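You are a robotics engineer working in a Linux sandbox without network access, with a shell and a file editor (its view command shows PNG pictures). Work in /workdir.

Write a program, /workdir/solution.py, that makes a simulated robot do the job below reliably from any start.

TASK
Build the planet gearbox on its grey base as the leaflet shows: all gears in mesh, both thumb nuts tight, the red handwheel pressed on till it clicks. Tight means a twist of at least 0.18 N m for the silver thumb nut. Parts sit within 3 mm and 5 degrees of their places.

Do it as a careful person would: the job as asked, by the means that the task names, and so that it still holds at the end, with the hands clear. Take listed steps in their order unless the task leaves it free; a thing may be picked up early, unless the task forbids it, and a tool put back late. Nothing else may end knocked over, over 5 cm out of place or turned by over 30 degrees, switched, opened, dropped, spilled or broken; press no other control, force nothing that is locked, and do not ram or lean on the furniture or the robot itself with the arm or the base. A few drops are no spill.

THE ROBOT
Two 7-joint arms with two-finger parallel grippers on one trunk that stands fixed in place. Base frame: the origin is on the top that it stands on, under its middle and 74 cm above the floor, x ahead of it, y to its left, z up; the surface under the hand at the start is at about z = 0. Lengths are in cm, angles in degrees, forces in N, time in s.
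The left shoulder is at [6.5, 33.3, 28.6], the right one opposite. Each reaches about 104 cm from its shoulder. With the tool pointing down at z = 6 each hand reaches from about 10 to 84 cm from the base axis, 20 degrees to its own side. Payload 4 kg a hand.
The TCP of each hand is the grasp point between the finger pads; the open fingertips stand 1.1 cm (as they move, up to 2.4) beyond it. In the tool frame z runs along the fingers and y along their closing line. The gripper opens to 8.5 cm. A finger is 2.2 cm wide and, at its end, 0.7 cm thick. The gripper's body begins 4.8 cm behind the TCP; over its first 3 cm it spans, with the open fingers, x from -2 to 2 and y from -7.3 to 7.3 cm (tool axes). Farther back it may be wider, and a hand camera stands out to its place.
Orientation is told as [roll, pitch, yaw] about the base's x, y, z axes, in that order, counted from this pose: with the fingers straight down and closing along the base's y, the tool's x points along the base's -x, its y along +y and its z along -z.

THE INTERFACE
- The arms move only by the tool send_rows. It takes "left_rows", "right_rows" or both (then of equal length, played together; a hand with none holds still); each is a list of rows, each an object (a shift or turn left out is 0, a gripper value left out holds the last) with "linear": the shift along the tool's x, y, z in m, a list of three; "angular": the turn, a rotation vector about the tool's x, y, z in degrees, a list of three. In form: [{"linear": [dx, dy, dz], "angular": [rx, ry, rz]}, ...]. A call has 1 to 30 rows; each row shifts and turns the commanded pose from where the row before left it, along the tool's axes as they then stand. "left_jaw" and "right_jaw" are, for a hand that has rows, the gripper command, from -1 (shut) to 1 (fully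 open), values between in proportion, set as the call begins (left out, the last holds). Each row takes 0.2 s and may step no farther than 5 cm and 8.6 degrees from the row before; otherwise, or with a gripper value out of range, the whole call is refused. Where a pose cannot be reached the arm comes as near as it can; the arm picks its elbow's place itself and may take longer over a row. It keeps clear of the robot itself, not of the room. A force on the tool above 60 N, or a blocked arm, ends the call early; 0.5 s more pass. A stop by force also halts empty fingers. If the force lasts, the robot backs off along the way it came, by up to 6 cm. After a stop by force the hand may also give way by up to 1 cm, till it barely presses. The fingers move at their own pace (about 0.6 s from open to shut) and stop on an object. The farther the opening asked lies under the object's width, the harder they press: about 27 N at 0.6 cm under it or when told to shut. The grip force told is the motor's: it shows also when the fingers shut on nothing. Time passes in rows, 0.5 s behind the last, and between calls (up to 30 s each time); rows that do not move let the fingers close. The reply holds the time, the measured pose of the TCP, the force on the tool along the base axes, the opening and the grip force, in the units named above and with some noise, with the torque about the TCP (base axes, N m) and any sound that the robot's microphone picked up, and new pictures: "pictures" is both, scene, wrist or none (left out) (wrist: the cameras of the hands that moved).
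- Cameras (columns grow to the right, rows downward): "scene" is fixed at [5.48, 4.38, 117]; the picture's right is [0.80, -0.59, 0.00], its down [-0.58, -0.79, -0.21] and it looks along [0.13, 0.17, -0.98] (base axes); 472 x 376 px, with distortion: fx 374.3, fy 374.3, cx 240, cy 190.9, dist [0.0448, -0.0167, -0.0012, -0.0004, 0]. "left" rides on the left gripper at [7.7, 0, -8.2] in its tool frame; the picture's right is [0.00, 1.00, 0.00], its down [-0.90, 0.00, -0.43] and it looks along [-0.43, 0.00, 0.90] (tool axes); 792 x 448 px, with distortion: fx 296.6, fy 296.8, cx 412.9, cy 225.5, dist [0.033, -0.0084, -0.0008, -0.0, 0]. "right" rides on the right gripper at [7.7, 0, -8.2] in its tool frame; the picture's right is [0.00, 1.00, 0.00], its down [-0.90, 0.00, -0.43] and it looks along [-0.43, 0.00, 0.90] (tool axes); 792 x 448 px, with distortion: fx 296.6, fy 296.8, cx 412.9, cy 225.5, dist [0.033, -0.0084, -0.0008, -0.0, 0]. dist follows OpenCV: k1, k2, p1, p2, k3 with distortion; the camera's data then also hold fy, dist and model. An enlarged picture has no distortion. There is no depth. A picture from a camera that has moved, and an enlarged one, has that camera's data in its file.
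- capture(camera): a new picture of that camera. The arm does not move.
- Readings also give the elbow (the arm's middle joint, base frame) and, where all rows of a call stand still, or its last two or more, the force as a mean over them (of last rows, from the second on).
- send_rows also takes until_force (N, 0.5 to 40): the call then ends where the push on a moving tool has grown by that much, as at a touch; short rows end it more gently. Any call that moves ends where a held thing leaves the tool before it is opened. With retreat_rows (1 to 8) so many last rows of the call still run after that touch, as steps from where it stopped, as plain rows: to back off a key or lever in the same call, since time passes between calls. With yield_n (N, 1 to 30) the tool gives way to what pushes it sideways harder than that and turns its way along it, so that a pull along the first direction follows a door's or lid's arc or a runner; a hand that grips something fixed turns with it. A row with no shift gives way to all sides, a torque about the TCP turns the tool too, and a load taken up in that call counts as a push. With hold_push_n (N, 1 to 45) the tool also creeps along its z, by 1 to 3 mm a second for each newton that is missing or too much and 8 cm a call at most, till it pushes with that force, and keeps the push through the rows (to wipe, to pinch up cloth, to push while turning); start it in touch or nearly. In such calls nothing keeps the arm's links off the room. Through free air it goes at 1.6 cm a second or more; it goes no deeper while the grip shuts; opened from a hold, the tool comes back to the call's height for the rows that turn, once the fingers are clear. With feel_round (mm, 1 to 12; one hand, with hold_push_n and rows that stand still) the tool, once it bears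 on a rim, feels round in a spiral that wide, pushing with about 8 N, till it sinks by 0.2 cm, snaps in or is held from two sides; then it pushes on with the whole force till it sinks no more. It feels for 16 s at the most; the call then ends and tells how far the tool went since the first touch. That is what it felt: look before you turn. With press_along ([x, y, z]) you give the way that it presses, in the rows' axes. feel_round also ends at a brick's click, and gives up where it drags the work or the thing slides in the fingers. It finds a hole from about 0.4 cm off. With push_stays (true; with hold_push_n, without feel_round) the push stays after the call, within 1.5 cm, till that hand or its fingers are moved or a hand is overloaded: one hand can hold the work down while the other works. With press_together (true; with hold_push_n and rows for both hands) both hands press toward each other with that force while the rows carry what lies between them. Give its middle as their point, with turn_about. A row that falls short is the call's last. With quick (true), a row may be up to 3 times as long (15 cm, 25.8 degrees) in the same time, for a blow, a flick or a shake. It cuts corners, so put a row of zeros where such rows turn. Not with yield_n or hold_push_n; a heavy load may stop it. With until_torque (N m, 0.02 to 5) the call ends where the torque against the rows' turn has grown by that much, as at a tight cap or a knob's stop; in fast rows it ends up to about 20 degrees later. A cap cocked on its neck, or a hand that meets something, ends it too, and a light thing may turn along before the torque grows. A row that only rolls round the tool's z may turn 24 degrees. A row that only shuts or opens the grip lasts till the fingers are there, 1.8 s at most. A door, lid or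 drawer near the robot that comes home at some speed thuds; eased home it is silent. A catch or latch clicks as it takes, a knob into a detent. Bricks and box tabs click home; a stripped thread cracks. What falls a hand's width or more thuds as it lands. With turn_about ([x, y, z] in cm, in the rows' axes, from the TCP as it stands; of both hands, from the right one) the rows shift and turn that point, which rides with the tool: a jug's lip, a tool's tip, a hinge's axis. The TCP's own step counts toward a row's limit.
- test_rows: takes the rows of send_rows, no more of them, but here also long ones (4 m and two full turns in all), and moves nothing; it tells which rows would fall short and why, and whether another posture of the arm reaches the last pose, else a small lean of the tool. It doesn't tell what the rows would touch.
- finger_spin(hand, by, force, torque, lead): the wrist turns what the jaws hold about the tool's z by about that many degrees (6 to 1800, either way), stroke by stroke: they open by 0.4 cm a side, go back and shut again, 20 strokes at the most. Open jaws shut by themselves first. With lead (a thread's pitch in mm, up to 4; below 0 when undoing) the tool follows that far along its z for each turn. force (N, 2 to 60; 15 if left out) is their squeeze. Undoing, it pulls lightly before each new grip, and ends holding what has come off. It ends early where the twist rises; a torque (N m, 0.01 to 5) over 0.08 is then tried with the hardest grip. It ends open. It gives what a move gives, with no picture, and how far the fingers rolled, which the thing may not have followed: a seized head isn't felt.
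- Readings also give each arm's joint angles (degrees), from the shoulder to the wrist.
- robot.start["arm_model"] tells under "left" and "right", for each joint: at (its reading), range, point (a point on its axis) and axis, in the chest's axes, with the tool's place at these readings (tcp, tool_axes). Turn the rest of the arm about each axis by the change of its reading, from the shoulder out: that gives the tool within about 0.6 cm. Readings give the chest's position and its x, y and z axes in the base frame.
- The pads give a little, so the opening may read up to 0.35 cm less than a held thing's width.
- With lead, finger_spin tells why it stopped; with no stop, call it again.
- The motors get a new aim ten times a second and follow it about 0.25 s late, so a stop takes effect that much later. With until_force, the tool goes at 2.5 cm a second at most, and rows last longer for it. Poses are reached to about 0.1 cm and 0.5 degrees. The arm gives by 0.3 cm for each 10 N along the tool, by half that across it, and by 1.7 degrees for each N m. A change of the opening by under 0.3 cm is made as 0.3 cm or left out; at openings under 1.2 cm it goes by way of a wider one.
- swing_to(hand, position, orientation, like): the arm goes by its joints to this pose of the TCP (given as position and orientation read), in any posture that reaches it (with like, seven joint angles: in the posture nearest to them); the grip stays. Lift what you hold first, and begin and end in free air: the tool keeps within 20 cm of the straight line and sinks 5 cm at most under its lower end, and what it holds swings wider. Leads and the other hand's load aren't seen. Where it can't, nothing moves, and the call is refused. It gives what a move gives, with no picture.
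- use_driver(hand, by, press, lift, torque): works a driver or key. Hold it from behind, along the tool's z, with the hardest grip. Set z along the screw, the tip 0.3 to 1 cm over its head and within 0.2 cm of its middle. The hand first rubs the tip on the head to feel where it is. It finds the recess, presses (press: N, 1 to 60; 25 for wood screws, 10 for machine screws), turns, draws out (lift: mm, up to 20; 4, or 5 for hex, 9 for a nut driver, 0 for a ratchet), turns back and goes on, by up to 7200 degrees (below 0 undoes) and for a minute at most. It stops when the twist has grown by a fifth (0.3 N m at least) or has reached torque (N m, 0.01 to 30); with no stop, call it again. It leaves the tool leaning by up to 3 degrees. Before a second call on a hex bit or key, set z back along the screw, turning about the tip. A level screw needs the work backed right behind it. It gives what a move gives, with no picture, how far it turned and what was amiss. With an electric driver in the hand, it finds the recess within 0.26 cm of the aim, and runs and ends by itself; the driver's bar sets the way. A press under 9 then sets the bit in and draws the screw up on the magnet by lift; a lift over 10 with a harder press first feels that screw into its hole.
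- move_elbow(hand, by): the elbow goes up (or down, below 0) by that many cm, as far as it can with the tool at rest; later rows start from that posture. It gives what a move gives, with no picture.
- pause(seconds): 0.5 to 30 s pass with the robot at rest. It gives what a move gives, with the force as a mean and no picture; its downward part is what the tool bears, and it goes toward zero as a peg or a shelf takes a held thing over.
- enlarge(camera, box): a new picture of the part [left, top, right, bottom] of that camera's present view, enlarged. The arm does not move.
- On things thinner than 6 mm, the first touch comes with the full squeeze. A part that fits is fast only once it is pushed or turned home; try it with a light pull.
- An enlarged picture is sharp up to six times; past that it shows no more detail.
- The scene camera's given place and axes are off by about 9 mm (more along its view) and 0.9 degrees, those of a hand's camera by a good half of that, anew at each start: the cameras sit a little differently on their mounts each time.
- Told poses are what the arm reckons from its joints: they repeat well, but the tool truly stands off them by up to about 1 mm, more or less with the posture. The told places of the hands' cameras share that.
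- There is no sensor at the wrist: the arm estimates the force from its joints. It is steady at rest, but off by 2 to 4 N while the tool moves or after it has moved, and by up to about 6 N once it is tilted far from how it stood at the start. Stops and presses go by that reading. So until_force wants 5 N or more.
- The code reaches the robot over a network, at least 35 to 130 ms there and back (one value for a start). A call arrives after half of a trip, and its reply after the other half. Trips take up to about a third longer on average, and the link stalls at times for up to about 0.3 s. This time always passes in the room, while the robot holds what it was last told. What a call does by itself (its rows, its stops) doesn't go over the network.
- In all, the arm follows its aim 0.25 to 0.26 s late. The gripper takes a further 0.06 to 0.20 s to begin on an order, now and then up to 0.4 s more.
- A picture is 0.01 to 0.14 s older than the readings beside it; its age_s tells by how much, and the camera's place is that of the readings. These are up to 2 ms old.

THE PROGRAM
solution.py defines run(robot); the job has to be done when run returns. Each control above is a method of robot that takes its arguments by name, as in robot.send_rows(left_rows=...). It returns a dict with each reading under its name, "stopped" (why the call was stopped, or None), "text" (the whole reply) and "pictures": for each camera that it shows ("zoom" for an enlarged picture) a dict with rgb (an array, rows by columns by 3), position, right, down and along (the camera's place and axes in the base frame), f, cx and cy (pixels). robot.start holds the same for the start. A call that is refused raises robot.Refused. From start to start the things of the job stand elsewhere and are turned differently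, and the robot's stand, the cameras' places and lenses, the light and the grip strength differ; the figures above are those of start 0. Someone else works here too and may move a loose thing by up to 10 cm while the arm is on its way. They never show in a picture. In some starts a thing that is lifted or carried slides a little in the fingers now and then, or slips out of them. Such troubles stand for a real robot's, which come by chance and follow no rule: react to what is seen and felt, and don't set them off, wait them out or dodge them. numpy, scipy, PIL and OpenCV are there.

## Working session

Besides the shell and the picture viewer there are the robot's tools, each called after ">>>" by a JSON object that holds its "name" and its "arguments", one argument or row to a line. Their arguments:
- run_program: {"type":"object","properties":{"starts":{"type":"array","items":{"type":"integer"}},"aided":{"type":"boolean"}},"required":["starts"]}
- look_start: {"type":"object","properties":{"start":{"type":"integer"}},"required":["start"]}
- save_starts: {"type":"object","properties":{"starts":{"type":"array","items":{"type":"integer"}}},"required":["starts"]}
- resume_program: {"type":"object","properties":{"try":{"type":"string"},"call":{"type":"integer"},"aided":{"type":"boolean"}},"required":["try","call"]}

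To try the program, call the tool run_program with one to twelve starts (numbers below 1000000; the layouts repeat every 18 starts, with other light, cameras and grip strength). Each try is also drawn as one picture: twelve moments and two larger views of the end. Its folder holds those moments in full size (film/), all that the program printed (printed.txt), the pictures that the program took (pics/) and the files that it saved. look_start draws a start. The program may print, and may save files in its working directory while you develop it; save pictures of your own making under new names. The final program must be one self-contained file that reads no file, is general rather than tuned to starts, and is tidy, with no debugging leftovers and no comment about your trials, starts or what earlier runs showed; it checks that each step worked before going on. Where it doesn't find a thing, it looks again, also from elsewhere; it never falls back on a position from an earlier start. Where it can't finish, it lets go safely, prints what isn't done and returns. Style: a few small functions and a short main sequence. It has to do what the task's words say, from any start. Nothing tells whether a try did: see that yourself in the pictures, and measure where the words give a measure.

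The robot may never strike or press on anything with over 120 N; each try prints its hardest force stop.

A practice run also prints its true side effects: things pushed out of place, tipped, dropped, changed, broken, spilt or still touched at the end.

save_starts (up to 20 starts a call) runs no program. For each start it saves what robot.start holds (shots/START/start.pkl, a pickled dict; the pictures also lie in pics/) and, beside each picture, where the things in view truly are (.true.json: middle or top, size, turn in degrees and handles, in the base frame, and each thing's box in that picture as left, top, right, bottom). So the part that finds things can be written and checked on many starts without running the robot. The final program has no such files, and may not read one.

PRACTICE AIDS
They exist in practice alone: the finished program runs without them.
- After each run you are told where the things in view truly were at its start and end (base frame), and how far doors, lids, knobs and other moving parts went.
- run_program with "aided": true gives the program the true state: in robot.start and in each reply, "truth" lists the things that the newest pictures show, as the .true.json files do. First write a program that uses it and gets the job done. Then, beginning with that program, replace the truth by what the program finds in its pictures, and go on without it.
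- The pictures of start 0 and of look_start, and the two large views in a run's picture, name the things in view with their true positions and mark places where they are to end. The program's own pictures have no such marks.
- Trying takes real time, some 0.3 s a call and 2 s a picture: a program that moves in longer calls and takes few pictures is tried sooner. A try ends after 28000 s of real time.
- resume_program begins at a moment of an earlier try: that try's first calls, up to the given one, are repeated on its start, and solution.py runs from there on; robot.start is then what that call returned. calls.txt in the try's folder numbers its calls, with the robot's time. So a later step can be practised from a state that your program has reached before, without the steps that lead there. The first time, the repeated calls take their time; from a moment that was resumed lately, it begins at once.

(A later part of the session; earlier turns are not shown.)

```bash
cd /workdir; cat src/e_base.py src/f_parts.py
```

```text
# ---------------------------------------------------------------- the base, the cameras' true places and the leaflet

def base_in(view):
    """The pose of the base in a wide view, or None: it is the dark patch that its edges fit."""
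    grey = cv2.medianBlur(view.rgb[..., 1], 15)
    depth = cv2.distanceTransform(np.pad(np.uint8(grey < 0.68 * np.percentile(grey, 75)), 1), cv2.DIST_L2, 5)[1:-1, 1:-1]
    for _ in range(4):
        _, radius, _, pixel = cv2.minMaxLoc(depth)
        cv2.circle(depth, pixel, int(2 * radius) + 1, 0, -1)
        guesses = [frame(view.ground(pixel, BASE_HEIGHT)) @ spin(angle) for angle in range(0, 360, 3)]
        pose, score = max((refine([view], BASE, guess, (2, 2, 2, 1, 1, 0, 5), reaches=(0.6, 0.4, 0.3, 0.2, 0.1))
                           for guess in likely_poses([view], BASE, guesses, grid(5, 0.3), 0.25, 6)), key=lambda fit: fit[1])
        if score > 0.7:
            return frame(view.ground(view.pixels(pose[:3, 3]), BASE_HEIGHT)) @ spin(bearing(pose[:, 0]))
    return None


def find_base(hands):
    """Raises both hands in front of the robot and looks down for the base."""
    for hand in hands:
        hand.move(raised(hand.pose, 38), step=3)
    for hand in sorted(hands, key=lambda hand: -abs(hand.pose[1, 3])):
        hand.swing(tool_pose((36, 0.75 * hand.shoulder[1], 38), 0))
    for size, across, hand in product((42, 60), (0, 15, -15), hands):
        base = base_in(hand.look((30, hand.pose[1, 3] / 2 + across, 0), size))
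        if base is not None:
            return base
    raise Trouble("the base is not to be seen")


def calibrate(bench, hand):
    """Looks at the base from all round, to learn where this hand's camera sits and where this hand has the base."""
    centre, views, seen = bench.base[:3, 3], [], []
    obstacles = bench.obstacles(hand)
    for turn, tilt, aside, back in ((-130, 0, 0, 15), (-65, 20, 2, 13), (0, 0, -3, 14), (65, -20, 3, 13), (130, 0, 0, 12), (40, 0, 0, 10)):
        poses = [tool_pose(centre, bearing(centre - hand.shoulder) + turn, tilt * share) @ frame((0, aside, -back))
                 for share in (1, -1, 0)]
        for pose in [pose for pose in poses if bench.allows(hand, pose, OPEN, obstacles, 2)][:1]:
            travel(bench, hand, pose)
            view = hand.look(centre, 17)
            guess = likely_poses([view], BASE, [bench.base @ up(z) for z in range(-2, 3)], grid(3, 0.2), 0.2, 1)[0]
            base, score = refine([view], BASE, guess, (2, 2, 2, 2, 2, 0, 3), reaches=(0.6, 0.4, 0.3, 0.2, 0.1))
            if score > 0.5:
                views.append(view)
                seen.append(view.pixels(apply(base, BASE.rims[::20])))
    if len(views) < 4:
        raise Trouble(f"the {hand.name} camera does not make out the base")

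    def model(numbers):
        return bench.base @ frame(numbers[:3], numbers[3:6]), frame(numbers[6:9], numbers[9:])

    def misfit(numbers):
        base, error = model(numbers)
        pixels = [view.pixels(apply(base, BASE.rims[::20]), view.told @ error) for view in views]
        return np.r_[np.ravel(np.subtract(pixels, seen)) / 3, numbers / leeway]

    leeway = np.array([3, 3, 0.01, 0.03, 0.03, 3, 0.8, 0.8, 1.5, 0.8, 0.8, 0.8])
    rough = least_squares(misfit, np.zeros(12), loss="soft_l1").x
    fine = fit_edges(views, BASE, lambda numbers: model(rough + numbers), leeway, (0.15, 0.1, 0.05, 0.05))
    hand.base, hand.mount_error = model(rough + fine)
    bench.base = bench.things[0].pose = hand.base


def find_leaflet(bench):
    """Looks at the leaflet behind the base, and puts its true pose in place of the rough ones."""
    guesses = [bench.leaflet_at(26.5, y, angle) for y in range(-12, 13, 3) for angle in range(-10, 11)]
    for turn, tilt, hand in product((0, 15, -15), (30, 20), sorted(bench.hands, key=parked)):
        pose = bench.base @ tool_pose((4, 0, 34), 180 + turn, tilt)
        if bench.allows(hand, pose, OPEN, bench.obstacles(hand), 2) and visit(bench, hand, [pose]):
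            view = hand.look(apply(bench.base, (24, 0, 8)), 55)
            guess = likely_poses([view], LEAFLET, guesses, grid(4, 0.15), 0.2, 1)[0]
            pose, score = refine([view], LEAFLET, guess, (1, 1, 0, 0, 0, 1, 0), reaches=(0.3, 0.3))
            log('LEAFLET', pose[:3, 3], bearing(pose[:, 0]), score)
            if score > 0.7:
                bench.things = [thing for thing in bench.things if thing.kind != "leaflet"] + [Thing("leaflet", pose)]
                return


# ---------------------------------------------------------------- finding the parts

@dataclass
class Kind:
    count: int
    period: float       # the turn after which it looks the same again; 0 if it is round
    two_way: bool       # whether either end may be up
    bands: list = ()    # where it is gripped, as (width, from, to); only the first will do for its seat
    tips: float = 0     # how far down it the fingertips may go at its seat
    level: float = 0    # how high over the base it comes to rest
    entry: float = 0    # how high over that it first meets the gearbox
    aside: float = 0    # how far from its axis it is gripped


KINDS = dict(
    axle=Kind(3, 0, True, [(1.2, 0.9, 3.7)], 2.2, -1.2, 1.2),
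    sun=Kind(1, 30, False, [(1.2, 3, 6.2)], 3.6, -1, 1),
    planet=Kind(3, 30, False, [(2.08, 1.2, 2.4), (4.05, 0, 1.2)], 1.35, 0, 3.6),
    ring=Kind(1, 10, True, [(1.7, 0, 1.4)], 0.25, 0, 1.2, aside=6.05),
    spacer=Kind(2, 0, True, [(2, 0, 2.5)], 0.9, 0, 4.7),
    plate=Kind(1, 360, True, [(7.8, 0, 0.9)], 0.15, 2.5, 3, aside=0.9),
    bush=Kind(1, 0, False, [(2.56, 0.9, 1.7), (1.76, 0, 0.9)], 1.08, 2.5, 3),
    nut=Kind(2, 0, False, [(2.72, 0.6, 1.7)], 0.6, 4.1, 0.6),
    wheel=Kind(1, 0, False, [(4.34, 1, 2.15)], 1.1, 4.5, 1),
    holder=Kind(1, 360, True),
)
TINTS = dict(holder=(0.33, -0.23), plate=(-0.13, -0.01), ring=(0.19, -0.22), sun=(0.62, -0.41), wheel=(1.25, 0.02),
             planet=(-0.55, 0.5), bush=(0.27, -0.56))
GREYS = ("nut", "spacer", "axle")
SURE = 0.78


def grounded(solid, turn):
    """The pose of a solid, so turned, that rests on the bench with its middle over the origin."""
    pose = turn @ frame(-solid.middle)
    return up(-apply(pose, solid.rims)[:, 2].min()) @ pose


def stances(kind, leans, step):
    """Ways for a part to rest on the bench."""
    solid, period = SHAPES[kind], KINDS[kind].period
    turns = np.arange(0, period or 1, (30 if period == 360 else 12) / solid.radius)
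    for lean in leans:
        for heading, turn in product(range(0, 360, step), turns[::2]) if lean % 180 else product([0], turns):
            yield grounded(solid, spin(heading) @ pitch(lean) @ spin(turn))


def plausible(bench, view, part):
    """Whether a part could be there: it is not inside the bench or a fixture, and if its kind is grey, so is the picture of it."""
    column, row = np.clip(view.pixels(part.skin), 0, view.limit).astype(int).T
    if part.kind in GREYS and norm(np.median(view.tones[row, column, 1:], axis=0)) > 0.42:
        return False
    return part.skin[:, 2].min() > -0.35 and all(thing.solid.holds(apply(inv(thing.pose), part.skin), thing.solid.core).mean() < 0.12
                                                 for thing in bench.things if thing.kind in FIXTURES)


def best_fit(views, kind, guesses, reach, leeway):
    """The pose within reach of the guesses that fits the pictures best, and its score."""
    solid = SHAPES[kind]
    tolerance = max(0.18, solid.size / 25)
    guesses = likely_poses(views[-1:], solid, guesses, grid(reach, reach / 18), tolerance, 12)
    if len(views) > 1:
        sight = unit(apply(guesses[0], solid.middle) - views[-1].pose[:3, 3])
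        guesses = likely_poses(views, solid, guesses, grid(4 * leeway[2], 0.1, [sight]), tolerance, 12)
    guesses = likely_poses(views, solid, guesses, grid(reach / 4, reach / 40), tolerance / 2, 4)
    return max((refine(views, solid, guess, (*leeway, 5 * bool(KINDS[kind].period))) for guess in guesses), key=lambda fit: fit[1])


def recognise(bench, views, kinds, point, reach):
    """What the pictures most likely show about a point: a part that stands on the bench, else one that lies on it, else one that rests anyhow."""
    def resting(kind, leans, step, floors, leeway):
        solid, pixel = SHAPES[kind], views[-1].pixels(point)
        leans = [0] if solid.size > 5 else [lean for lean in leans if lean <= 90 or not KINDS[kind].two_way]
        guesses = [frame((*views[-1].ground(pixel, floor + apply(pose, solid.middle)[2])[:2], floor)) @ pose
                   for floor in floors for pose in stances(kind, leans, step)]
        pose, score = best_fit(views, kind, guesses, reach, leeway)
        return Thing(kind, pose, score=score * plausible(bench, views[-1], Thing(kind, pose)))

    best, floors = None, (0, 1.6, 3.4, 5.2) if norm((point - bench.base[:3, 3])[:2]) < 13 else [0]
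    for way in (((0, 180), 360, [0], (0.5, 0.5, 0.05, 0.03, 0.03, 0)), ([90], 6, [0], (0.5, 0.5, 0.01, 0.03, 0.03, 4)),
                ((0, 20, 38, 55, 72, 90, 108, 130, 155, 180), 15, floors, (0.5, 0.5, 0.5, 8, 8, 8))):
        found = max((resting(kind, *way) for kind in kinds), key=lambda thing: thing.score)
        log('  stance', found.kind, round(lean_of(found.pose)), round(float(found.score), 2))
        best = best if best and found.score < best.score + 0.08 else found
        if best.score > 0.86:
            break
    return best


def patches(view, mask, height, least):
    """The middles of the patches of a mask that are at least so many square cm large."""
    _, _, sizes, middles = cv2.connectedComponentsWithStats(np.uint8(mask))
    points = view.ground(middles[1:], height)
    return [point for point, size in zip(points, sizes[1:, -1]) if size > least * view.scale(point) ** 2]


def suspects(bench, view):
    """Yields the places of a wide view that the known things do not explain, each with the kinds that it might be."""
    def is_new(point, kinds, apart):
        return all(norm((thing.middle - point)[:2]) > apart for thing in bench.things if thing.kind in kinds)

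    ground = view.ground(np.dstack(np.meshgrid(*map(np.arange, view.limit + 1)))[::3, ::3])
    shown = bench.within(ground, 1.2) & view.shows(ground.reshape(-1, 3)).reshape(ground.shape[:2])
    shown = widen(~shown.repeat(3, 0).repeat(3, 1), 6)[:len(view.rgb), :len(view.rgb[0])] == 0
    if shown.mean() < 0.05:
        return
    tints = cv2.GaussianBlur(view.tones[..., 1:], (0, 0), 1.5)
    tints -= np.median(tints[shown], axis=0)
    unlike = np.array([norm(tints - tint, axis=2) / (0.4 * norm(tint) + 0.02) for tint in TINTS.values()])
    for kind, own in zip(TINTS, unlike):
        for point in patches(view, shown & (own < 1) & (own == unlike.min(0)), 1.2, SHAPES[kind].radius ** 2 / 7):
            if bench.lacks(kind) and is_new(point, [kind], 3):
                yield point, [kind]
    view.disregard(bench.things, 8)
    for point in patches(view, widen(shown & (view.edge_field()[0] > 0.025), 2), 1.5, 1.5):
        if any(map(bench.lacks, GREYS)) and is_new(point, GREYS, 1.5):
            yield point, list(filter(bench.lacks, GREYS))


def viewpoints(bench, hand, point, back):
    """Tool poses from which the camera sees a point, the handiest first."""
    obstacles, now = bench.obstacles(hand), hand.posture(hand.pose)[5]
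    options = []
    for heading, tilt, more in product(range(0, 360, 20), (0, 20, -20, 35, -35), (0, 4)):
        pose = tool_pose(point, heading, tilt) @ up(-back - more)
        swivel, *_, roll = hand.posture(pose)
        options.append((20 * abs(tilt) + 60 * more + 30 * max(0, abs(swivel) - 85) + abs(roll - now) + 30 * bench.whim(), pose))
    for _, pose in sorted(options, key=lambda option: option[0]):
        eye = (pose @ hand.mount)[:3, 3]
        if bench.allows(hand, pose, hand.gap, obstacles, 1.5) and not any(thing.hides([point], eye)[0] for thing in bench.tall()):
            yield pose


def handier(bench, point):
    return sorted(bench.hands, key=lambda hand: norm((point - hand.shoulder)[:2]) + 18 * parked(hand))


def look_over(bench, point, back):
    """Looks at the bench round a point with the handier hand, and notes what is there. Returns the view, if there is one."""
    for hand in handier(bench, point):
        if visit(bench, hand, viewpoints(bench, hand, point, back)):
            view = hand.look(point, back + 4, bench.tall())
            for place, kinds in suspects(bench, view):
                size = max(SHAPES[kind].size for kind in kinds)
                close = hand.look(place, 2.5 * size + 3, [thing for thing in bench.things if thing.kind in FIXTURES])
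                close.disregard(bench.things, int(0.2 * close.scale(place)))
                thing = recognise(bench, [close], kinds, place, 1.2 + size / 2)
                log('SEEN', thing.kind, thing.middle, round(lean_of(thing.pose)), round(float(thing.score), 2))
                if thing.score > (0.68 if thing.kind in GREYS else 0.55):
                    bench.note(thing)
            for thing in [thing for thing in bench.things if thing.score <= SURE]:
                measure(bench, thing)
            return view
    return None


def search(bench, kinds, back):
    """Looks the bench over from back cm away, beginning where a part was last seen, until no part of these kinds is missing."""
    spots = bench.spots(4, 3)
    spots = spots[room_round(spots, bench.tall()) > 2]
    spots = spots[np.argsort(norm(spots - bench.last_seen, axis=1))]
    while len(spots) and any(map(bench.lacks, kinds)):
        view = look_over(bench, spots[norm(spots - spots[0], axis=1) < 0.7 * back].mean(0), back)
        spots = spots[~((norm(spots - spots[0], axis=1) < 5) | (view is not None and view.shows(spots, 40)))]


def look_at(bench, hand, part):
    return hand.look(part.middle, 2 * part.solid.size + 3, bench.screens(part))


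def measure(bench, part, hand=None, hover=None):
    """Looks at a part from the side and then from the hover pose (or from any two sides), and corrects its pose.

    If it is not there, it is forgotten. Tells whether it is there.
    """
    hand = hand or handier(bench, part.middle)[0]
    back = 6 + part.solid.size
    hover = next(viewpoints(bench, hand, part.middle, back + 4), hand.pose) if hover is None else hover
    roll = hand.posture(hover)[5]
    sides = (pose for pose in viewpoints(bench, hand, part.middle, back) if 60 < abs(hand.posture(pose)[5] - roll) < 130)
    views = [look_at(bench, hand, part)] if visit(bench, hand, sides) else []
    views += [look_at(bench, hand, part)] if visit(bench, hand, [hover]) else []
    found = recognise(bench, views, [part.kind], part.middle, 1.6) if views else part
    log('MEASURE', part.kind, found.middle, round(lean_of(found.pose), 1), round(float(found.score), 2), 'moved', found.middle - part.middle, len(views))
    if found.score < 0.6:
        bench.forget(part)
        return False
    part.pose, part.score = found.pose, 1
    return True
```

```bash
cd /workdir; cat src/g_grip.py; cat dev/drop.py; cat mkd.sh
```

```text
# ---------------------------------------------------------------- choosing a grip

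@dataclass
class Plan:
    hand: Hand
    tool: np.ndarray
    width: float
    gap: float
    cost: float
    direct: bool = False


def grips(part, band, side, tilt, lean):
    """Tool poses all round a part, each with the length of the band that lies between the pads.

    The fingertips stay off its wider portions and off what it rests on, now and when it is put down so far leaning (None: in its seat).
    """
    kind, (width, low, high) = KINDS[part.kind], band
    aim = tool_pose((kind.aside, 0, (low + high) / 2), side, tilt)
    shifts = grid(1.5, 0.06, [(1, 0, 0), (0, 0, 1)])
    line = apply(inv(aim), [(kind.aside, 0, z) for z in np.linspace(low, high, 40)]) - shifts[:, None]
    covered = (high - low) * ((abs(line[..., 0]) < 0.8) & (line[..., 2] < -0.05)).mean(1)
    corners = apply(aim, shifts[:, None] + list(product((-1.1, 1.1), (-width / 2 - 0.8, width / 2 + 0.8), [0])))
    upward = (spin(side) @ pitch(np.sign(tilt) * (lean or 0)))[:3, 2]
    lowest = kind.tips if lean is None else (part.solid.skin @ upward).min() + 0.15
    skin = apply(inv(aim), part.solid.skin)
    wider = skin[abs(abs(skin[:, 1]) - width / 2 - 1) < 0.8] - shifts[:, None]
    clear = ((abs(wider[..., 0]) > 1.1) | (wider[..., 2] > 0.03)).all(1) & ((corners @ upward).min(1) > lowest)
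    merit = (covered > 0.45) * clear * (covered - 0.2 * norm(shifts, axis=1) + 1)
    floor = max(0, part.skin[:, 2].min()) + 0.14
    for turn in dict(plate=[0], ring=range(5, 360, 10)).get(part.kind, bearing(part.pose[2]) + np.arange(0, 360, 15)):
        pose = part.pose @ spin(turn)
        if lean_of(pose @ aim @ DOWN) < 66:
            merits = merit * (apply(pose, corners)[..., 2].min(1) > floor)
            tool = pose @ aim @ frame(shifts[merits.argmax()]) @ up(-fingertip(width))
            if merits.any() and from_boxes(hand_boxes(width + 0.2), apply(inv(tool), part.skin)) > -0.06:
                yield tool, covered[merits.argmax()]


def lifted(tool, height):
    """The tool pose drawn up by so much, in the plane of the pads."""
    return tool @ frame(height * unit(tool[2, :3] * (1, 0, 1)))


def strain(bench, hand, tool, gap, obstacles, least=0.12):
    """How awkward it is to bring the hand down to a tool pose; infinite if it is out of reach or has less than the least room."""
    slack, room = min(hand.slack(lifted(tool, height)) for height in (0, 6)), 1.2
    for height in (0, 1.5, 3, 6):
        if slack > 1 and room > least:
            room = min(room, bench.clearance(hand, lifted(tool, height), gap, obstacles))
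    if slack <= 1 or room <= least:
        return np.inf
    posture = 40 / min(slack, 12) + lean_of(tool @ DOWN) / 2 + abs(hand.posture(tool)[[1, 5]]).sum() / 100
    return 10 / (room - least + 0.12) + posture + bench.whim()


def ranked_goals(bench, hand, held, width, goals, but=(), least=0.12):
    """The goal poses that a hand can bring a part to, as (cost, goal), the best first; held is its pose in the tool frame."""
    obstacles = bench.obstacles(hand, but)
    costs = [strain(bench, hand, goal @ inv(held), min(width + 0.8, OPEN), obstacles, least) for goal in goals]
    return [(costs[k], goals[k]) for k in np.argsort(costs) if costs[k] < np.inf]


def free_places(bench, part, held, lean, count=4):
    """Poses for a part, so far leaning and with the fingers level, in so many roomy places that are nearby and in easy reach."""
    spots = bench.spots(4, 10)
    room = room_round(spots, [thing for thing in bench.things if thing is not part]) - part.solid.size
    awkward = sum(abs(norm((spots - hand.shoulder)[:, :2], axis=1) - 48) > 19 for hand in bench.hands)
    cost, places = norm(spots - part.middle, axis=1) / 12 + 3 * awkward - np.minimum(room, 7) + 100 * (room < 2.5), []
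    stance = min((pitch(angle) @ spin(90 - bearing(held[1])) for angle in (lean, -lean)), key=lambda pose: (pose @ inv(held))[2, 2])
    for _ in range(count):
        spot = spots[cost.argmin()]
        cost[norm(spots - spot, axis=1) < 7] += 10
        places += [frame(spot) @ spin(heading) @ grounded(part.solid, stance) for heading in range(0, 360, 20)]
    return places


def plan_grip(bench, part, hands, lean=None, goals=None):
    """The best way to grip a part so that it can go to one of the goal poses, or be put down so far leaning; or None."""
    kind, plans = KINDS[part.kind], []
    bands, slants = (kind.bands[:1], (0, 12, -12, 24, -24)) if goals else (kind.bands, range(-60, 61, 10))
    tilts = {wrap(sign * (lean or 0) + slant) for sign in (1, -1) for slant in slants}
    for tilt in sorted(tilts, key=lambda tilt: np.hypot(abs(tilt) - (lean or 0), abs(tilt) - lean_of(part.pose))):
        for band, side in product(bands, (90, -90) if kind.aside else [0]):
            tools = list(grips(part, band, side, tilt, lean))
            for hand in hands:
                obstacles = bench.obstacles(hand, but=[part])
                options = [Plan(hand, tool, band[0], gap, strain(bench, hand, tool, gap, obstacles) + 4 / covered + extra, bool(goals))
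                           for tool, covered in tools for gap, extra in ((min(band[0] + 1.6, OPEN), 0), (band[0] + 0.7, 8))]
                for plan in sorted((option for option in options if option.cost < np.inf), key=lambda option: option.cost)[:1]:
                    held = inv(plan.tool) @ part.pose
                    ends = ranked_goals(bench, hand, held, plan.width, goals or free_places(bench, part, held, lean), [part])
                    plans += [replace(plan, cost=plan.cost + cost + 3 * parked(hand)) for cost, _ in ends[:1]]
        if any(plan.cost < 42 + abs(abs(tilt) - (lean or 0)) + abs(abs(tilt) - lean_of(part.pose)) for plan in plans):
            break
    return min(plans, key=lambda plan: plan.cost, default=None)


def resting_leans(kind):
    """How a part may be put down: standing if that can be done, else lying."""
    return [0] + [180] * KINDS[kind].two_way + [105 if kind == "sun" else 90] * (not KINDS[kind].aside)


def choose_grip(bench, part, goals, hands):
    """A grip that brings a part straight to one of the goal poses, or else to a free place; or None."""
    plan = plan_grip(bench, part, hands, goals=goals) if goals and lean_of(part.pose) < 8 else None
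    for lean in resting_leans(part.kind):
        plan = plan or plan_grip(bench, part, hands, lean)
    return plan


# ---------------------------------------------------------------- taking up and putting down

def holds(hand):
    return -0.45 < hand.gap - hand.width < 0.3


def check_load(hand):
    """Looks how the part sits in the fingers. Its distance from the camera is left as it is, unless it has slid."""
    load = hand.load
    if not holds(hand):
        raise Trouble(f"the {load.kind} has slipped")
    view = hand.look(apply(hand.pose, load.middle), 2 * load.solid.size + 2)
    tool, large, toothed = hand.pose, load.solid.size > 5, bool(KINDS[load.kind].period)
    held, pinch = tool @ load.pose, tool @ up(fingertip(hand.gap) - 0.6)
    pose, score = refine([view], load.solid, held, (0.1 * large, 0.1, 0.1, large / 2, large, 0, 3 * toothed), tool)
    log('LOAD', load.kind, (inv(tool) @ pose)[:3, 3], 'change', (inv(tool) @ pose - load.pose)[:3, 3], turn_of(inv(held) @ pose), round(float(score), 2))
    turns = grid(3, 1, np.diag([2.5, 4, 2])) if large else grid(9, 1, np.diag([0, 4, 2])[1:2 + toothed])
    guesses = likely_poses([view], load.solid, [pinch @ frame(turn=turn) @ inv(pinch) @ held for turn in turns],
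                           grid(1, 0.07, tool[:3, [1, 2]].T), 0.08 + 0.1 * large, 5)
    slid, better = max((refine([view], load.solid, guess, (0.15, 0.1, 0.3, 3 * large, 3, large, 3 * toothed), tool) for guess in [pose] + guesses),
                       key=lambda fit: fit[1])
    if better > score + (0.06 if norm((pose - held)[:3, 3]) < 0.2 else -0.02):
        log('SLID', 'change', (inv(tool) @ slid - load.pose)[:3, 3], turn_of(inv(tool) @ slid @ inv(load.pose)), round(float(better), 2))
        pose, score = slid, better
    if score > 0.55:
        load.pose = inv(tool) @ pose


def above(part, plan):
    """The plan's tool pose, raised till the fingertips are clear of the part."""
    lowest = apply(plan.tool, list(product((-1.1, 1.1), (-plan.gap / 2, plan.gap / 2), [fingertip(plan.gap)])))[:, 2].min()
    return lifted(plan.tool, (part.skin[:, 2].max() + 1.7 - lowest) / norm(plan.tool[2, ::2]))


def pick(bench, part, plan):
    hand = plan.hand
    hand.set_gap(plan.gap)
    travel(bench, hand, above(part, plan))
    bench.forget(part)
    for height, step in ((0.6, 0.5), (0, 0.3)):
        if hand.move(lifted(plan.tool, height), step=step, until_force=10)["stopped"]:
            raise Trouble(f"the fingers met something at the {part.kind}")
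    held, hand.width = inv(hand.pose) @ part.pose, plan.width
    hand.set_gap(0)
    if not holds(hand):
        hand.set_gap(plan.gap)
        raise Trouble(f"the fingers did not get the {part.kind}")
    hand.load = Thing(part.kind, held)
    hand.move(up(2) @ hand.pose, step=0.7)
    check_load(hand)


def draw_out(bench, part):
    """Draws a part that cannot be gripped a little way into the open, with the shut fingertips on its top."""
    skin, ways = part.skin, at_height(polar(1, np.arange(0, 360, 20)), 0)
    others = [thing for thing in bench.things if thing is not part and thing.skin[:, 2].max() > skin[:, 2].min() + 0.5]
    way = max(ways, key=lambda way: sum(room_round(skin + far * way, others).min() + min(bench.from_walls(skin + far * way), 10) / far
                                        for far in (1, 2, 4)))
    top = skin[skin[:, 2] > skin[:, 2].max() - 0.1].mean(0) + 0.3 * way
    tools = [tool_pose(top, heading, tilt) @ up(-fingertip(0)) for heading in range(0, 360, 30) for tilt in (0, 20, -20)]
    cost, hand, tool = min(((sum(strain(bench, hand, frame(far * way) @ tool, 0, bench.obstacles(hand, [part])) for far in (0, 4)), hand, tool)
                            for hand in bench.hands for tool in tools), key=lambda option: option[0])
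    log('DRAW', part.kind, top, way, round(cost, 1))
    if cost < np.inf:
        hand.set_gap(0)
        travel(bench, hand, up(2) @ tool)
        bench.forget(part)
        hand.move(up(-0.4) @ tool, step=0.15, until_force=5)
        hand.move(frame(4 * way) @ hand.pose, step=0.3, hold_push_n=5)
        hand.move(up(4) @ hand.pose, step=0.8)


def take(bench, part, goals=None):
    """Measures a part and picks it up. Returns the plan of its grip, or None if there is no way to grip it."""
    plan = choose_grip(bench, part, goals, bench.hands)
    if plan:
        plan.hand.set_gap(plan.gap)
    if not measure(bench, part, plan and plan.hand, plan and above(part, plan)):
        raise Trouble(f"a {part.kind} is not where it was")
    plan = plan and choose_grip(bench, part, goals, [plan.hand]) or choose_grip(bench, part, goals, bench.hands)
    if plan:
        log('PLAN', part.kind, plan.hand.name, plan.hand.posture(plan.tool), round(lean_of(plan.tool @ DOWN)), round(plan.gap, 1), round(plan.cost), plan.direct)
        pick(bench, part, plan)
    return plan


def in_the_way(bench, part):
    """The loose parts that keep a part from being gripped, the nearest first."""
    near = [thing for thing in bench.screens(part) if thing in bench.loose(thing.kind) and thing.kind in KINDS and KINDS[thing.kind].bands]
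    cleared = copy(bench)
    cleared.things = [thing for thing in bench.things if thing not in near]
    return sorted(near, key=lambda thing: room_round(part.skin, [thing]).min()) if choose_grip(cleared, part, None, bench.hands) else []


def fetch(bench, kind, goals):
    """Picks up a part of the kind, or else a part that is in its way, and returns the plan of the grip."""
    if bench.lacks(kind):
        look_over(bench, bench.last_seen * (1, 1, 0), 18)
    search(bench, [kind], 28 - 4 * (bench.mishaps % 3))
    parts = sorted(bench.loose(kind), key=lambda thing: norm(thing.middle - goals[0][:3, 3]) + lean_of(thing.pose))
    for part in parts:
        if plan := take(bench, part, goals):
            return plan
    for part in parts[:1]:
        for other in in_the_way(bench, part):
            if plan := take(bench, other):
                return plan
        draw_out(bench, part)
    raise Trouble(f"no {kind} is to be found where it can be gripped")


def let_go(bench, hand):
    load, hand.load = hand.load, None
    bench.last_seen = apply(hand.pose, load.middle)
    hand.set_gap(min(hand.width + 0.8, OPEN))
    hand.move(up(5) @ hand.pose, step=0.8)


def resting_place(bench, hand):
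    """A free place for the held part: where it stands, or else where it lies so that it can be stood up next."""
    kind, held = hand.load.kind, hand.load.pose
    for lean in resting_leans(kind):
        places = [up(1) @ place for place in free_places(bench, Thing(kind, hand.pose @ held), held, lean, 10)]
        places = [up(-1) @ place for _, place in ranked_goals(bench, hand, held, hand.width, places, least=0.8)]
        for place in places:
            if lean % 180 == 0 or place is places[-1] or plan_grip(bench, Thing(kind, place), bench.hands, 0):
                return place
    raise Trouble(f"there is no place to put the {kind} down")


def set_aside(bench, hand):
    load, place = hand.load, resting_place(bench, hand)
    log('ASIDE', load.kind, place[:3, 3], round(lean_of(place)), hand.posture(place @ inv(load.pose)))
    travel(bench, hand, up(2) @ place @ inv(load.pose))
    if holds(hand):
        check_load(hand)
    hand.move(up(0.8) @ place @ inv(load.pose), step=0.4, until_force=8)
    hand.move(up(-0.3) @ place @ inv(load.pose), step=0.12, until_force=5)
    let_go(bench, hand)
    bench.note(Thing(load.kind, place))


def empty_hands(bench):
    """Puts down what a hand still holds, or notes where it was lost."""
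    for hand in bench.hands:
        if hand.load and hand.gap > 0.5:
            set_aside(bench, hand)
        elif hand.load:
            let_go(bench, hand)


# ---- development only: drops parts over the gearbox
_hover, _DROP = hover, {}
def hover(bench, hand, goals):
    if not _DROP:
        _DROP['r'] = R = np.random.default_rng(int(abs(bench.hands[0].lens['f']) * 1000) % 100000 + SEED)
        _DROP['todo'] = set(R.choice(POOL, min(NDROP, len(POOL)), replace=False).tolist())
        log('DROPS', _DROP['todo'])
    R, load = _DROP['r'], hand.load
    k = _STEP[0]
    if k in _DROP['todo']:
        _DROP['todo'].discard(k)
        goal = ranked_goals(bench, hand, load.pose, hand.width, goals, least=-0.3)[0][1]
        tool = goal @ inv(load.pose)
        top = max(t.skin[:, 2].max() for t in bench.things if t.fitted or t.kind == 'base')
        for _ in range(10):
            off = np.r_[polar(R.uniform(0.8, 6.5), R.uniform(0, 360)), top - goal[2, 3] + R.uniform(1.5, 3.5)]
            if visit(bench, hand, [frame(off) @ tool]):
                break
        log('DROPPED', load.kind, off, apply(hand.pose, load.middle))
        hand.set_gap(min(OPEN, hand.width + 1))
        hand.call('pause', seconds=1.0)
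        hand.set_gap(0)
        raise Trouble('dropped on purpose')
    return _hover(bench, hand, goals)
SEED, NDROP, POOL = 0, 5, [1, 2, 3, 4, 5, 6, 7, 8, 9, 10, 11, 12, 14, 16]
#!/bin/bash
# development build; optional: a saved state to resume from, and extra files
cd /workdir; r=$1; shift
./mk.sh dev/dbg.py dev/state.py dev/main.py "$@"
[ -n "$r" ] && sed -i "s#^RESUME = None#RESUME = '/workdir/runs/$r'#" solution.py
true
```

```bash
cd /workdir; cat src/a_shapes.py src/b_vision.py
```

```text
"""Builds the planet gearbox on its grey base, in the order of the leaflet.

Lengths are in cm and angles in degrees; a pose is a 4 x 4 matrix. Things are found by
laying the edges of their shapes over enlarged pictures of the hand cameras.
"""
import random
from copy import copy
from dataclasses import dataclass, replace
from itertools import islice, product

import cv2
import numpy as np
from numpy.linalg import inv, norm
from scipy.optimize import least_squares
from scipy.spatial import KDTree
from scipy.spatial.transform import Rotation


class Trouble(Exception):
    """A step did not work out."""


# ---------------------------------------------------------------- poses

def frame(at=(0, 0, 0), turn=(0, 0, 0)):
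    pose = np.eye(4)
    pose[:3, :3] = Rotation.from_rotvec(np.asarray(turn, float), degrees=True).as_matrix()
    pose[:3, 3] = at
    return pose


def spin(angle):
    return frame(turn=(0, 0, angle))


def up(height):
    return frame((0, 0, height))


def apply(pose, points):
    return np.asarray(points, float) @ pose[:3, :3].T + pose[:3, 3]


def turn_of(pose):
    return Rotation.from_matrix(pose[:3, :3]).as_rotvec(degrees=True)


def bearing(vector):
    return np.degrees(np.arctan2(vector[1], vector[0]))


def lean_of(pose):
    return np.degrees(np.arccos(np.clip(pose[2, 2], -1, 1)))


def wrap(angle, period=360):
    return (angle + period / 2) % period - period / 2


def polar(radius, angle):
    return np.stack([radius * np.cos(np.radians(angle)), radius * np.sin(np.radians(angle))], -1)


def unit(vectors):
    return vectors / (norm(vectors, axis=-1, keepdims=True) + 1e-12)


def grid(reach, step, axes=((1, 0, 0), (0, 1, 0))):
    ticks = np.arange(-round(reach / step), round(reach / step) + 1) * step
    return np.array(list(product(ticks, repeat=len(axes)))) @ np.array(axes, float)


# ---------------------------------------------------------------- shapes

def circle(radius, centre=(0, 0)):
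    return polar(radius, np.arange(0, 360, 7.5)) + centre


def box(x0, x1, y0, y1):
    return np.array([(x0, y0), (x1, y0), (x1, y1), (x0, y1)], float)


def toothed(count, flank):
    """The outline of a gear; flank holds (radius, half width) from a tooth's root to its tip."""
    radius, half = np.array(flank).T
    side = np.degrees(np.arcsin(half / radius))
    angles = np.r_[-side, side[::-1]] + np.arange(count)[:, None] * 360 / count
    return polar(np.r_[radius, radius[::-1]], angles).reshape(-1, 2)


def along_outline(outline, step):
    """Evenly spaced points of a closed outline, and its direction at each."""
    sides = np.roll(outline, -1, 0) - outline
    ends = np.cumsum(norm(sides, axis=1))
    way = np.arange(step / 2, ends[-1], step)
    k = np.searchsorted(ends, way)
    return outline[k] + sides[k] - unit(sides[k]) * (ends[k] - way)[:, None], unit(sides[k])


def at_height(points, z):
    return np.c_[points, np.full(len(points), z)]


class Solid:
    """A stack of prisms, each given as (its top, outline, outlines of holes or islands...)."""

    def __init__(self, bottom, *layers, step=0.14):
        self.levels = np.array([bottom] + [layer[0] for layer in layers], float)
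        self.outlines = [layer[1:] for layer in layers]
        self.step = step
        self.radius = max(norm(o, axis=1).max() for group in self.outlines for o in group)
        self.middle = np.array([0, 0, (self.levels[0] + self.levels[-1]) / 2])
        self.size = np.hypot(self.radius, self.middle[2] - bottom)
        self.cell = self.radius / 250
        self.filled = np.zeros((len(layers) + 2, 512, 512), np.uint8)
        for mask, group in zip(self.filled[1:], self.outlines):
            cv2.fillPoly(mask, [np.int32(np.round(16 * (o / self.cell + 256))) for o in group], 1, shift=4)
        self.core = np.array([cv2.erode(mask, np.ones((3, 3))) for mask in self.filled])
        self.rims, self.rim_ways = map(np.vstack, zip(*self.open_rims()))
        self.skin = np.vstack(list(self.face_points(max(0.4, 2.5 * step))))

    def prisms(self):
        return [(z0, z1, o) for z0, z1, group in zip(self.levels, self.levels[1:], self.outlines) for o in group]

    def holds(self, points, masks):
        column, row = np.moveaxis(np.clip(points[..., :2] / self.cell + 256.5, 0, 511).astype(int), -1, 0)
        return masks[np.searchsorted(self.levels, points[..., 2]), row, column] > 0

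    def face_points(self, step):
        for z0, z1, outline in self.prisms():
            for z in np.linspace(z0, z1, int((z1 - z0) / step) + 2):
                yield at_height(along_outline(outline, step)[0], z)
        for z in self.levels[1:]:
            points = grid(self.radius, step) + (0, 0, z)
            yield points[self.holds(points - (0, 0, 0.01), self.filled) & ~self.holds(points + (0, 0, 0.01), self.filled)]

    def open_rims(self):
        for z0, z1, outline in self.prisms():
            points, ways = along_outline(outline, self.step)
            across = ways[:, ::-1] * [1, -1] * max(0.03, 1.6 * self.cell)
            if self.holds(at_height(points - across, (z0 + z1) / 2), self.filled).mean() < 0.5:
                across = -across
            for z, beyond in ((z0, z0 - 0.01), (z1, z1 + 0.01)):
                bare = ~self.holds(at_height(points - across, beyond), self.filled)
                yield at_height(points, z)[bare], at_height(ways, 0)[bare]

    def edges(self, eye):
        """Points and directions of the rims, and of the upright edges that bound it as seen from eye."""
        points = [self.rims]
        for z0, z1, outline in self.prisms():
            sides, sight = np.roll(outline, -1, 0) - outline, eye[:2] - outline
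            facing = sides[:, 0] * sight[:, 1] > sides[:, 1] * sight[:, 0]
            corners = outline[facing != np.roll(facing, 1)]
            step = self.step * norm(eye) / max(norm(eye[:2]), 0.1)
            points += [at_height(corners, z) for z in np.arange(z0 + step, z1 - step / 2, step)]
        points = np.vstack(points)
        return points, np.vstack([self.rim_ways, np.tile([0, 0, 1], (len(points) - len(self.rims), 1))])

    def hides(self, points, eye):
        """Whether the solid is in the way from each of the points to the eye."""
        rays = unit(eye - points)
        nearest = ((self.middle - points) * rays).sum(1)
        ends = np.sort((self.levels[[0, -1]] - points[:, 2:]) / (rays[:, 2:] + 1e-9))
        enter = np.maximum(np.maximum(ends[:, 0], nearest - self.size), 0.12)
        leave = np.minimum(np.minimum(ends[:, 1], nearest + self.size), norm(eye - points, axis=1))
        hidden = (enter < leave) & (norm(points + nearest[:, None] * rays - self.middle, axis=1) < self.size)
        depths = np.linspace(enter[hidden], leave[hidden], 32, axis=1)[..., None]
        hidden[hidden] = self.holds(points[hidden, None] + rays[hidden, None] * depths, self.core).any(1)
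        return hidden


GEAR = toothed(12, [(1.42, 0.185), (1.70, 0.215), (1.88, 0.175), (2.05, 0.09)])
RING_TEETH = toothed(36, [(5.20, 0.305), (5.72, 0.135)])
AXLE_SEATS = polar(3.6, np.array([0, 120, 240]))
STUD_SEATS = np.array([(0, -8.8), (0, 8.8)])
HALF_PLATE = np.array([(-3, 4.1), (-2.9, 4.32), (-2.7, 4.4), (-1.75, 4.42), (-1.6, 4.6), (-1.6, 9.3), (-1.5, 9.7),
                       (-1.2, 10), (-0.8, 10.1), (0.8, 10.1), (1.2, 10), (1.5, 9.7), (1.6, 9.3), (1.6, 4.5),
                       (1.7, 4.2), (4.6, 1.6), (4.75, 1.35), (4.8, 1.05)])
PLATE_OUTLINE = np.vstack([HALF_PLATE, HALF_PLATE[::-1] * [1, -1]])
BASE_END = np.array([(7.5, 10.5), (1.2, 10.5), (1.2, 12.7), (-1.2, 12.7), (-1.2, 10.5), (-7.5, 10.5)])
BASE = Solid(-1.6, (-1.2, np.vstack([BASE_END, -BASE_END])),
             (-1, box(-7.5, 7.5, -10.5, 10.5), circle(0.5, (0, -11.5)), circle(0.5, (0, 11.5))),
             (0, box(-7.5, 7.5, -10.5, 10.5), circle(0.6), *[circle(0.6, c) for c in AXLE_SEATS]),
             (4.55, *[circle(0.39, c) for c in STUD_SEATS]), (4.7, *[circle(0.3, c) for c in STUD_SEATS]), step=0.3)
BASE_HEIGHT = 1.6
POST = Solid(0, (50, circle(5.5)), step=0.8)
LEAFLET = Solid(-21, (21, np.array([(-9.65, 0), (9.65, 0), (5.1, 26.5)])), step=0.6)
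MAST = Solid(0, (4, circle(5.8)), (9.9, box(-12, 7.3, -3.2, 3.2)), (50, box(-20, 1.5, -3.2, 3.2)), step=0.5)
FIXTURES = dict(base=BASE, post=POST, mast=MAST, leaflet=LEAFLET)
SHAPES = dict(
    axle=Solid(0, (0.2, circle(0.47)), (4.4, circle(0.6)), (4.6, circle(0.47)), step=0.1),
    sun=Solid(0, (0.2, circle(0.45)), (1, circle(0.6)), (2.2, GEAR), (6.3, circle(0.6)), (6.5, circle(0.45))),
    planet=Solid(0, (1.2, GEAR, circle(0.64)), (2.4, circle(1.04), circle(0.64))),
    ring=Solid(0, (1.4, circle(6.9), RING_TEETH), step=0.2),
    spacer=Solid(0, (2.5, circle(0.97), circle(0.46)), step=0.1),
    plate=Solid(0, (0.9, PLATE_OUTLINE, circle(0.92), *[circle(0.64, c) for c in AXLE_SEATS],
                    *[circle(0.45, c) for c in STUD_SEATS]), step=0.25),
    bush=Solid(0, (0.9, circle(0.88), circle(0.63)), (1.7, circle(1.28), circle(0.63)), step=0.1),
    nut=Solid(0, (0.6, circle(0.9), circle(0.43)), (1.7, circle(1.34), circle(0.43)), step=0.1),
    wheel=Solid(0, (1, circle(1.05), circle(0.62)), (2.15, circle(2.17)), (2.38, circle(1.95)), (2.4, circle(1))),
    holder=Solid(0, (1.6, box(-2.5, 2.5, -10, 10), *[circle(0.65, (0, y)) for y in (-6.6, -0.6, 3.6, 7.8)]), step=0.3),
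)


@dataclass(eq=False)
class Thing:
    kind: str
    pose: np.ndarray
    fitted: bool = False
    score: float = 1.0
    solid: Solid = None

    def __post_init__(self):
        self.solid = self.solid or {**SHAPES, **FIXTURES}[self.kind]

    @property
    def middle(self):
        return apply(self.pose, self.solid.middle)

    @property
    def skin(self):
        return apply(self.pose, self.solid.skin)

    def hides(self, points, eye):
        return self.solid.hides(apply(inv(self.pose), points), apply(inv(self.pose), eye))


# ---------------------------------------------------------------- pictures

class View:
    """An enlarged picture, the pose of its camera, and the things that may hide others in it."""

    def __init__(self, picture, told, mount_error, screens):
        self.rgb, self.focus = picture["rgb"], picture["f"]
        self.centre = np.array([picture["cx"], picture["cy"]])
        self.told, self.pose, self.screens = told, told @ mount_error, screens
        self.limit = np.array(self.rgb.shape[1::-1]) - 1
        logs = np.log(cv2.GaussianBlur(self.rgb.astype(np.float32), (0, 0), 0.9) + 20)
        self.tones = np.dstack([logs.mean(2), 1.5 * (logs[..., 0] - logs[..., 1]), logs[..., 2] - logs[..., 1]])
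        self.explained = np.zeros(self.rgb.shape[:2], bool)
        self.maps = {}

    def pixels(self, points, camera=None):
        seen = apply(inv(self.pose if camera is None else camera), points)
        return self.centre + self.focus * seen[..., :2] / np.maximum(seen[..., 2:], 0.1)

    def ground(self, pixels, height=0.0):
        rays = (pixels - self.centre) / self.focus @ self.pose[:3, :2].T + self.pose[:3, 2]
        return self.pose[:3, 3] + rays * (height - self.pose[2, 3]) / np.minimum(rays[..., 2:], -0.01)

    def scale(self, point):
        """Pixels to a cm at a point."""
        return self.focus / max(apply(inv(self.pose), point)[2], 0.1)

    def shows(self, points, margin=4):
        pixels = self.pixels(points)
        shown = ((pixels > margin) & (pixels < self.limit - margin)).all(1)
        for thing in self.screens:
            shown[shown] = ~thing.hides(points[shown], self.pose[:3, 3])
        return shown

    def edges_of(self, solid, pose):
        """The solid's edge points in sight (own frame), their pixels and normals, and what share they are of those that face the camera."""
        eye = apply(inv(pose), self.pose[:3, 3])
        points, ways = solid.edges(eye)
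        facing = np.flatnonzero(~solid.hides(points, eye))
        shown = facing[self.shows(apply(pose, points[facing]))]
        pixels, further = (self.pixels(apply(pose, points[shown] + step * ways[shown])) for step in (0, 0.01))
        return points[shown], pixels, unit(further - pixels)[:, ::-1] * [1, -1], len(shown) / len(facing)

    def nearest_edges(self, pixels, normals, reach):
        """How far along each normal the picture has an edge, and how clear that is (0 to 1)."""
        steps = np.arange(-reach - 2, reach + 3)
        profile = 0
        for aside in (-1.5, 0, 1.5):
            at = np.float32((pixels + aside * normals[:, ::-1] * [1, -1])[:, None] + steps[:, None] * normals[:, None])
            profile += cv2.remap(self.tones, at[..., 0], at[..., 1], cv2.INTER_CUBIC, None, cv2.BORDER_REPLICATE) / 3
        slope = norm(profile[:, 2:] - profile[:, :-2], axis=2) / 2
        before, here, after = slope[:, :-2], slope[:, 1:-1], slope[:, 2:]
        merit = ((here >= before) & (here >= after)) * np.sqrt(here) * np.exp(-0.5 * (steps[2:-2] / reach) ** 2)
        best = np.arange(len(pixels)), merit.argmax(1)
        fine = (before - after)[best] / np.minimum(2 * (before - 2 * here + after)[best], -1e-6)
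        clear = np.clip((here[best] - 0.005) / 0.012, 0, 1) * (merit[best] > 0)
        return steps[2:-2][best[1]] + np.clip(fine, -0.5, 0.5), clear

    def disregard(self, things, pixels):
        """Takes the edges of known things, so many pixels wide, for explained."""
        for thing in things:
            self.explained[tuple(self.edges_of(thing.solid, thing.pose)[1].astype(int).T[::-1])] = True
        self.explained = widen(self.explained, pixels) > 0

    def edge_field(self):
        """For each pixel: how strong an edge is there, and the cosine and sine of twice its direction."""
        dx, dy = (cv2.Sobel(self.tones, -1, *order, scale=1 / 8) for order in ((1, 0), (0, 1)))
        cos2, sin2 = (cv2.GaussianBlur(a.sum(2), (0, 0), 1.2) for a in (dx * dx - dy * dy, 2 * dx * dy))
        power = np.hypot(cos2, sin2) + 1e-12
        return np.sqrt(power) * ~self.explained, cos2 / power, sin2 / power

    def edge_maps(self, spread):
        """For eight directions: how clearly an edge runs across that direction within spread pixels."""
        if spread not in self.maps:
            strength, cos2, sin2 = self.edge_field()
            clear = np.clip((strength - max(0.004, 1.6 * np.median(strength))) / 0.012, 0, 1)
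            maps = [clear * np.maximum(c * cos2 + s * sin2, 0) ** 2 for c, s in polar(1, np.arange(8) * 45)]
            self.maps[spread] = np.array([cv2.blur(widen(m, spread), (spread + 1 | 1,) * 2) for m in maps])
        return self.maps[spread]

    def agreement(self, solid, pose, shifts=np.zeros((1, 3)), tolerance=0.04):
        """How well the picture bears out the solid's edges (0 to 1), for each shift of the pose. Each direction counts alike."""
        _, pixels, normals, in_sight = self.edges_of(solid, pose)
        if len(pixels) < 12:
            return np.zeros(len(shifts))
        some = np.unique(np.linspace(0, len(pixels) - 1, 160).astype(int))
        direction = np.round(bearing(normals[some].T) / 22.5).astype(int) % 8
        weights = 1 / (np.bincount(direction // 2)[direction // 2] + 0.1 * len(some))
        middle = apply(pose, solid.middle)
        maps = self.edge_maps(int(np.ceil(tolerance * self.scale(middle) / 2) * 2))
        moved = pixels[some] + (self.pixels(middle + shifts) - self.pixels(middle))[:, None]
        column, row = np.clip(moved + 0.5, 0, self.limit).astype(int).T
        return min(1, in_sight / 0.7) * np.average(maps[direction[:, None], row, column], axis=0, weights=weights)


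def widen(image, reach):
    return cv2.dilate(np.float32(image), cv2.getStructuringElement(cv2.MORPH_ELLIPSE, (2 * reach + 1,) * 2))


def camera_pose(picture):
    axes = Rotation.from_matrix(np.c_[picture["right"], picture["down"], picture["along"]])
    return frame(picture["position"], axes.as_rotvec(degrees=True))


def likely_poses(views, solid, poses, shifts, tolerance, count):
    """The few poses, each at its best shift, that agree most with the pictures."""
    found = []
    for pose in poses:
        scores = sum(view.agreement(solid, pose, shifts, tolerance) for view in views)
        found.append((scores.max(), frame(shifts[scores.argmax()]) @ pose))
    return [pose for _, pose in sorted(found, key=lambda pair: -pair[0])[:count]]


def fit_edges(views, solid, model, leeway, reaches):
    """Fits the numbers of model(numbers) -> (pose, camera mount error or None); leeway is how far each may stray."""
    numbers, stiffness = np.zeros(len(leeway)), np.diag(1 / np.square(leeway))

    def misfit(values):
        pose, error = model(values)
        return np.concatenate([((view.pixels(apply(pose, points), None if error is None else view.told @ error)
                                 - goals) * normals).sum(1) / slack for view, points, goals, normals, slack, _ in matches])

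    for reach in reaches:
        pose, error = model(numbers)
        matches = []
        for view in views:
            view.pose = view.pose if error is None else view.told @ error
            points, pixels, normals, _ = view.edges_of(solid, pose)
            if len(points) < 12:
                return numbers
            span = max(3, round(reach * view.scale(apply(pose, solid.middle))))
            offsets, clear = view.nearest_edges(pixels, normals, span)
            matches.append((view, points, pixels + offsets[:, None] * normals, normals, max(1, span / 4), clear))
        clear, miss = np.concatenate([match[-1] for match in matches]), misfit(numbers)
        slopes = np.array([(misfit(numbers + nudge) - miss) / 1e-3 for nudge in 1e-3 * np.eye(len(numbers))]).T
        change = np.zeros(len(numbers))
        for power in (1, 1, 1, 2, 2, 2):
            weighted = slopes.T * clear / (1 + (miss + slopes @ change) ** 2) ** power
            change = -np.linalg.solve(weighted @ slopes + stiffness, weighted @ miss + stiffness @ numbers)
        numbers = numbers + change
    return numbers


def refine(views, solid, pose, leeway, axes=np.eye(4), reaches=(0.25, 0.15, 0.1, 0.06, 0.04)):
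    """The pose that fits best, and its score in the worst picture. leeway: shifts along and turns about the axes, then its own spin."""
    pivot = axes.copy()
    pivot[:3, 3] = apply(pose, solid.middle)

    def model(numbers):
        return pivot @ frame(numbers[:3], numbers[3:6]) @ inv(pivot) @ pose @ spin(numbers[6]), None

    fitted = model(fit_edges(views, solid, model, np.maximum(leeway, 1e-4), reaches))[0]
    return fitted, min(view.agreement(solid, fitted)[0] for view in views)
```

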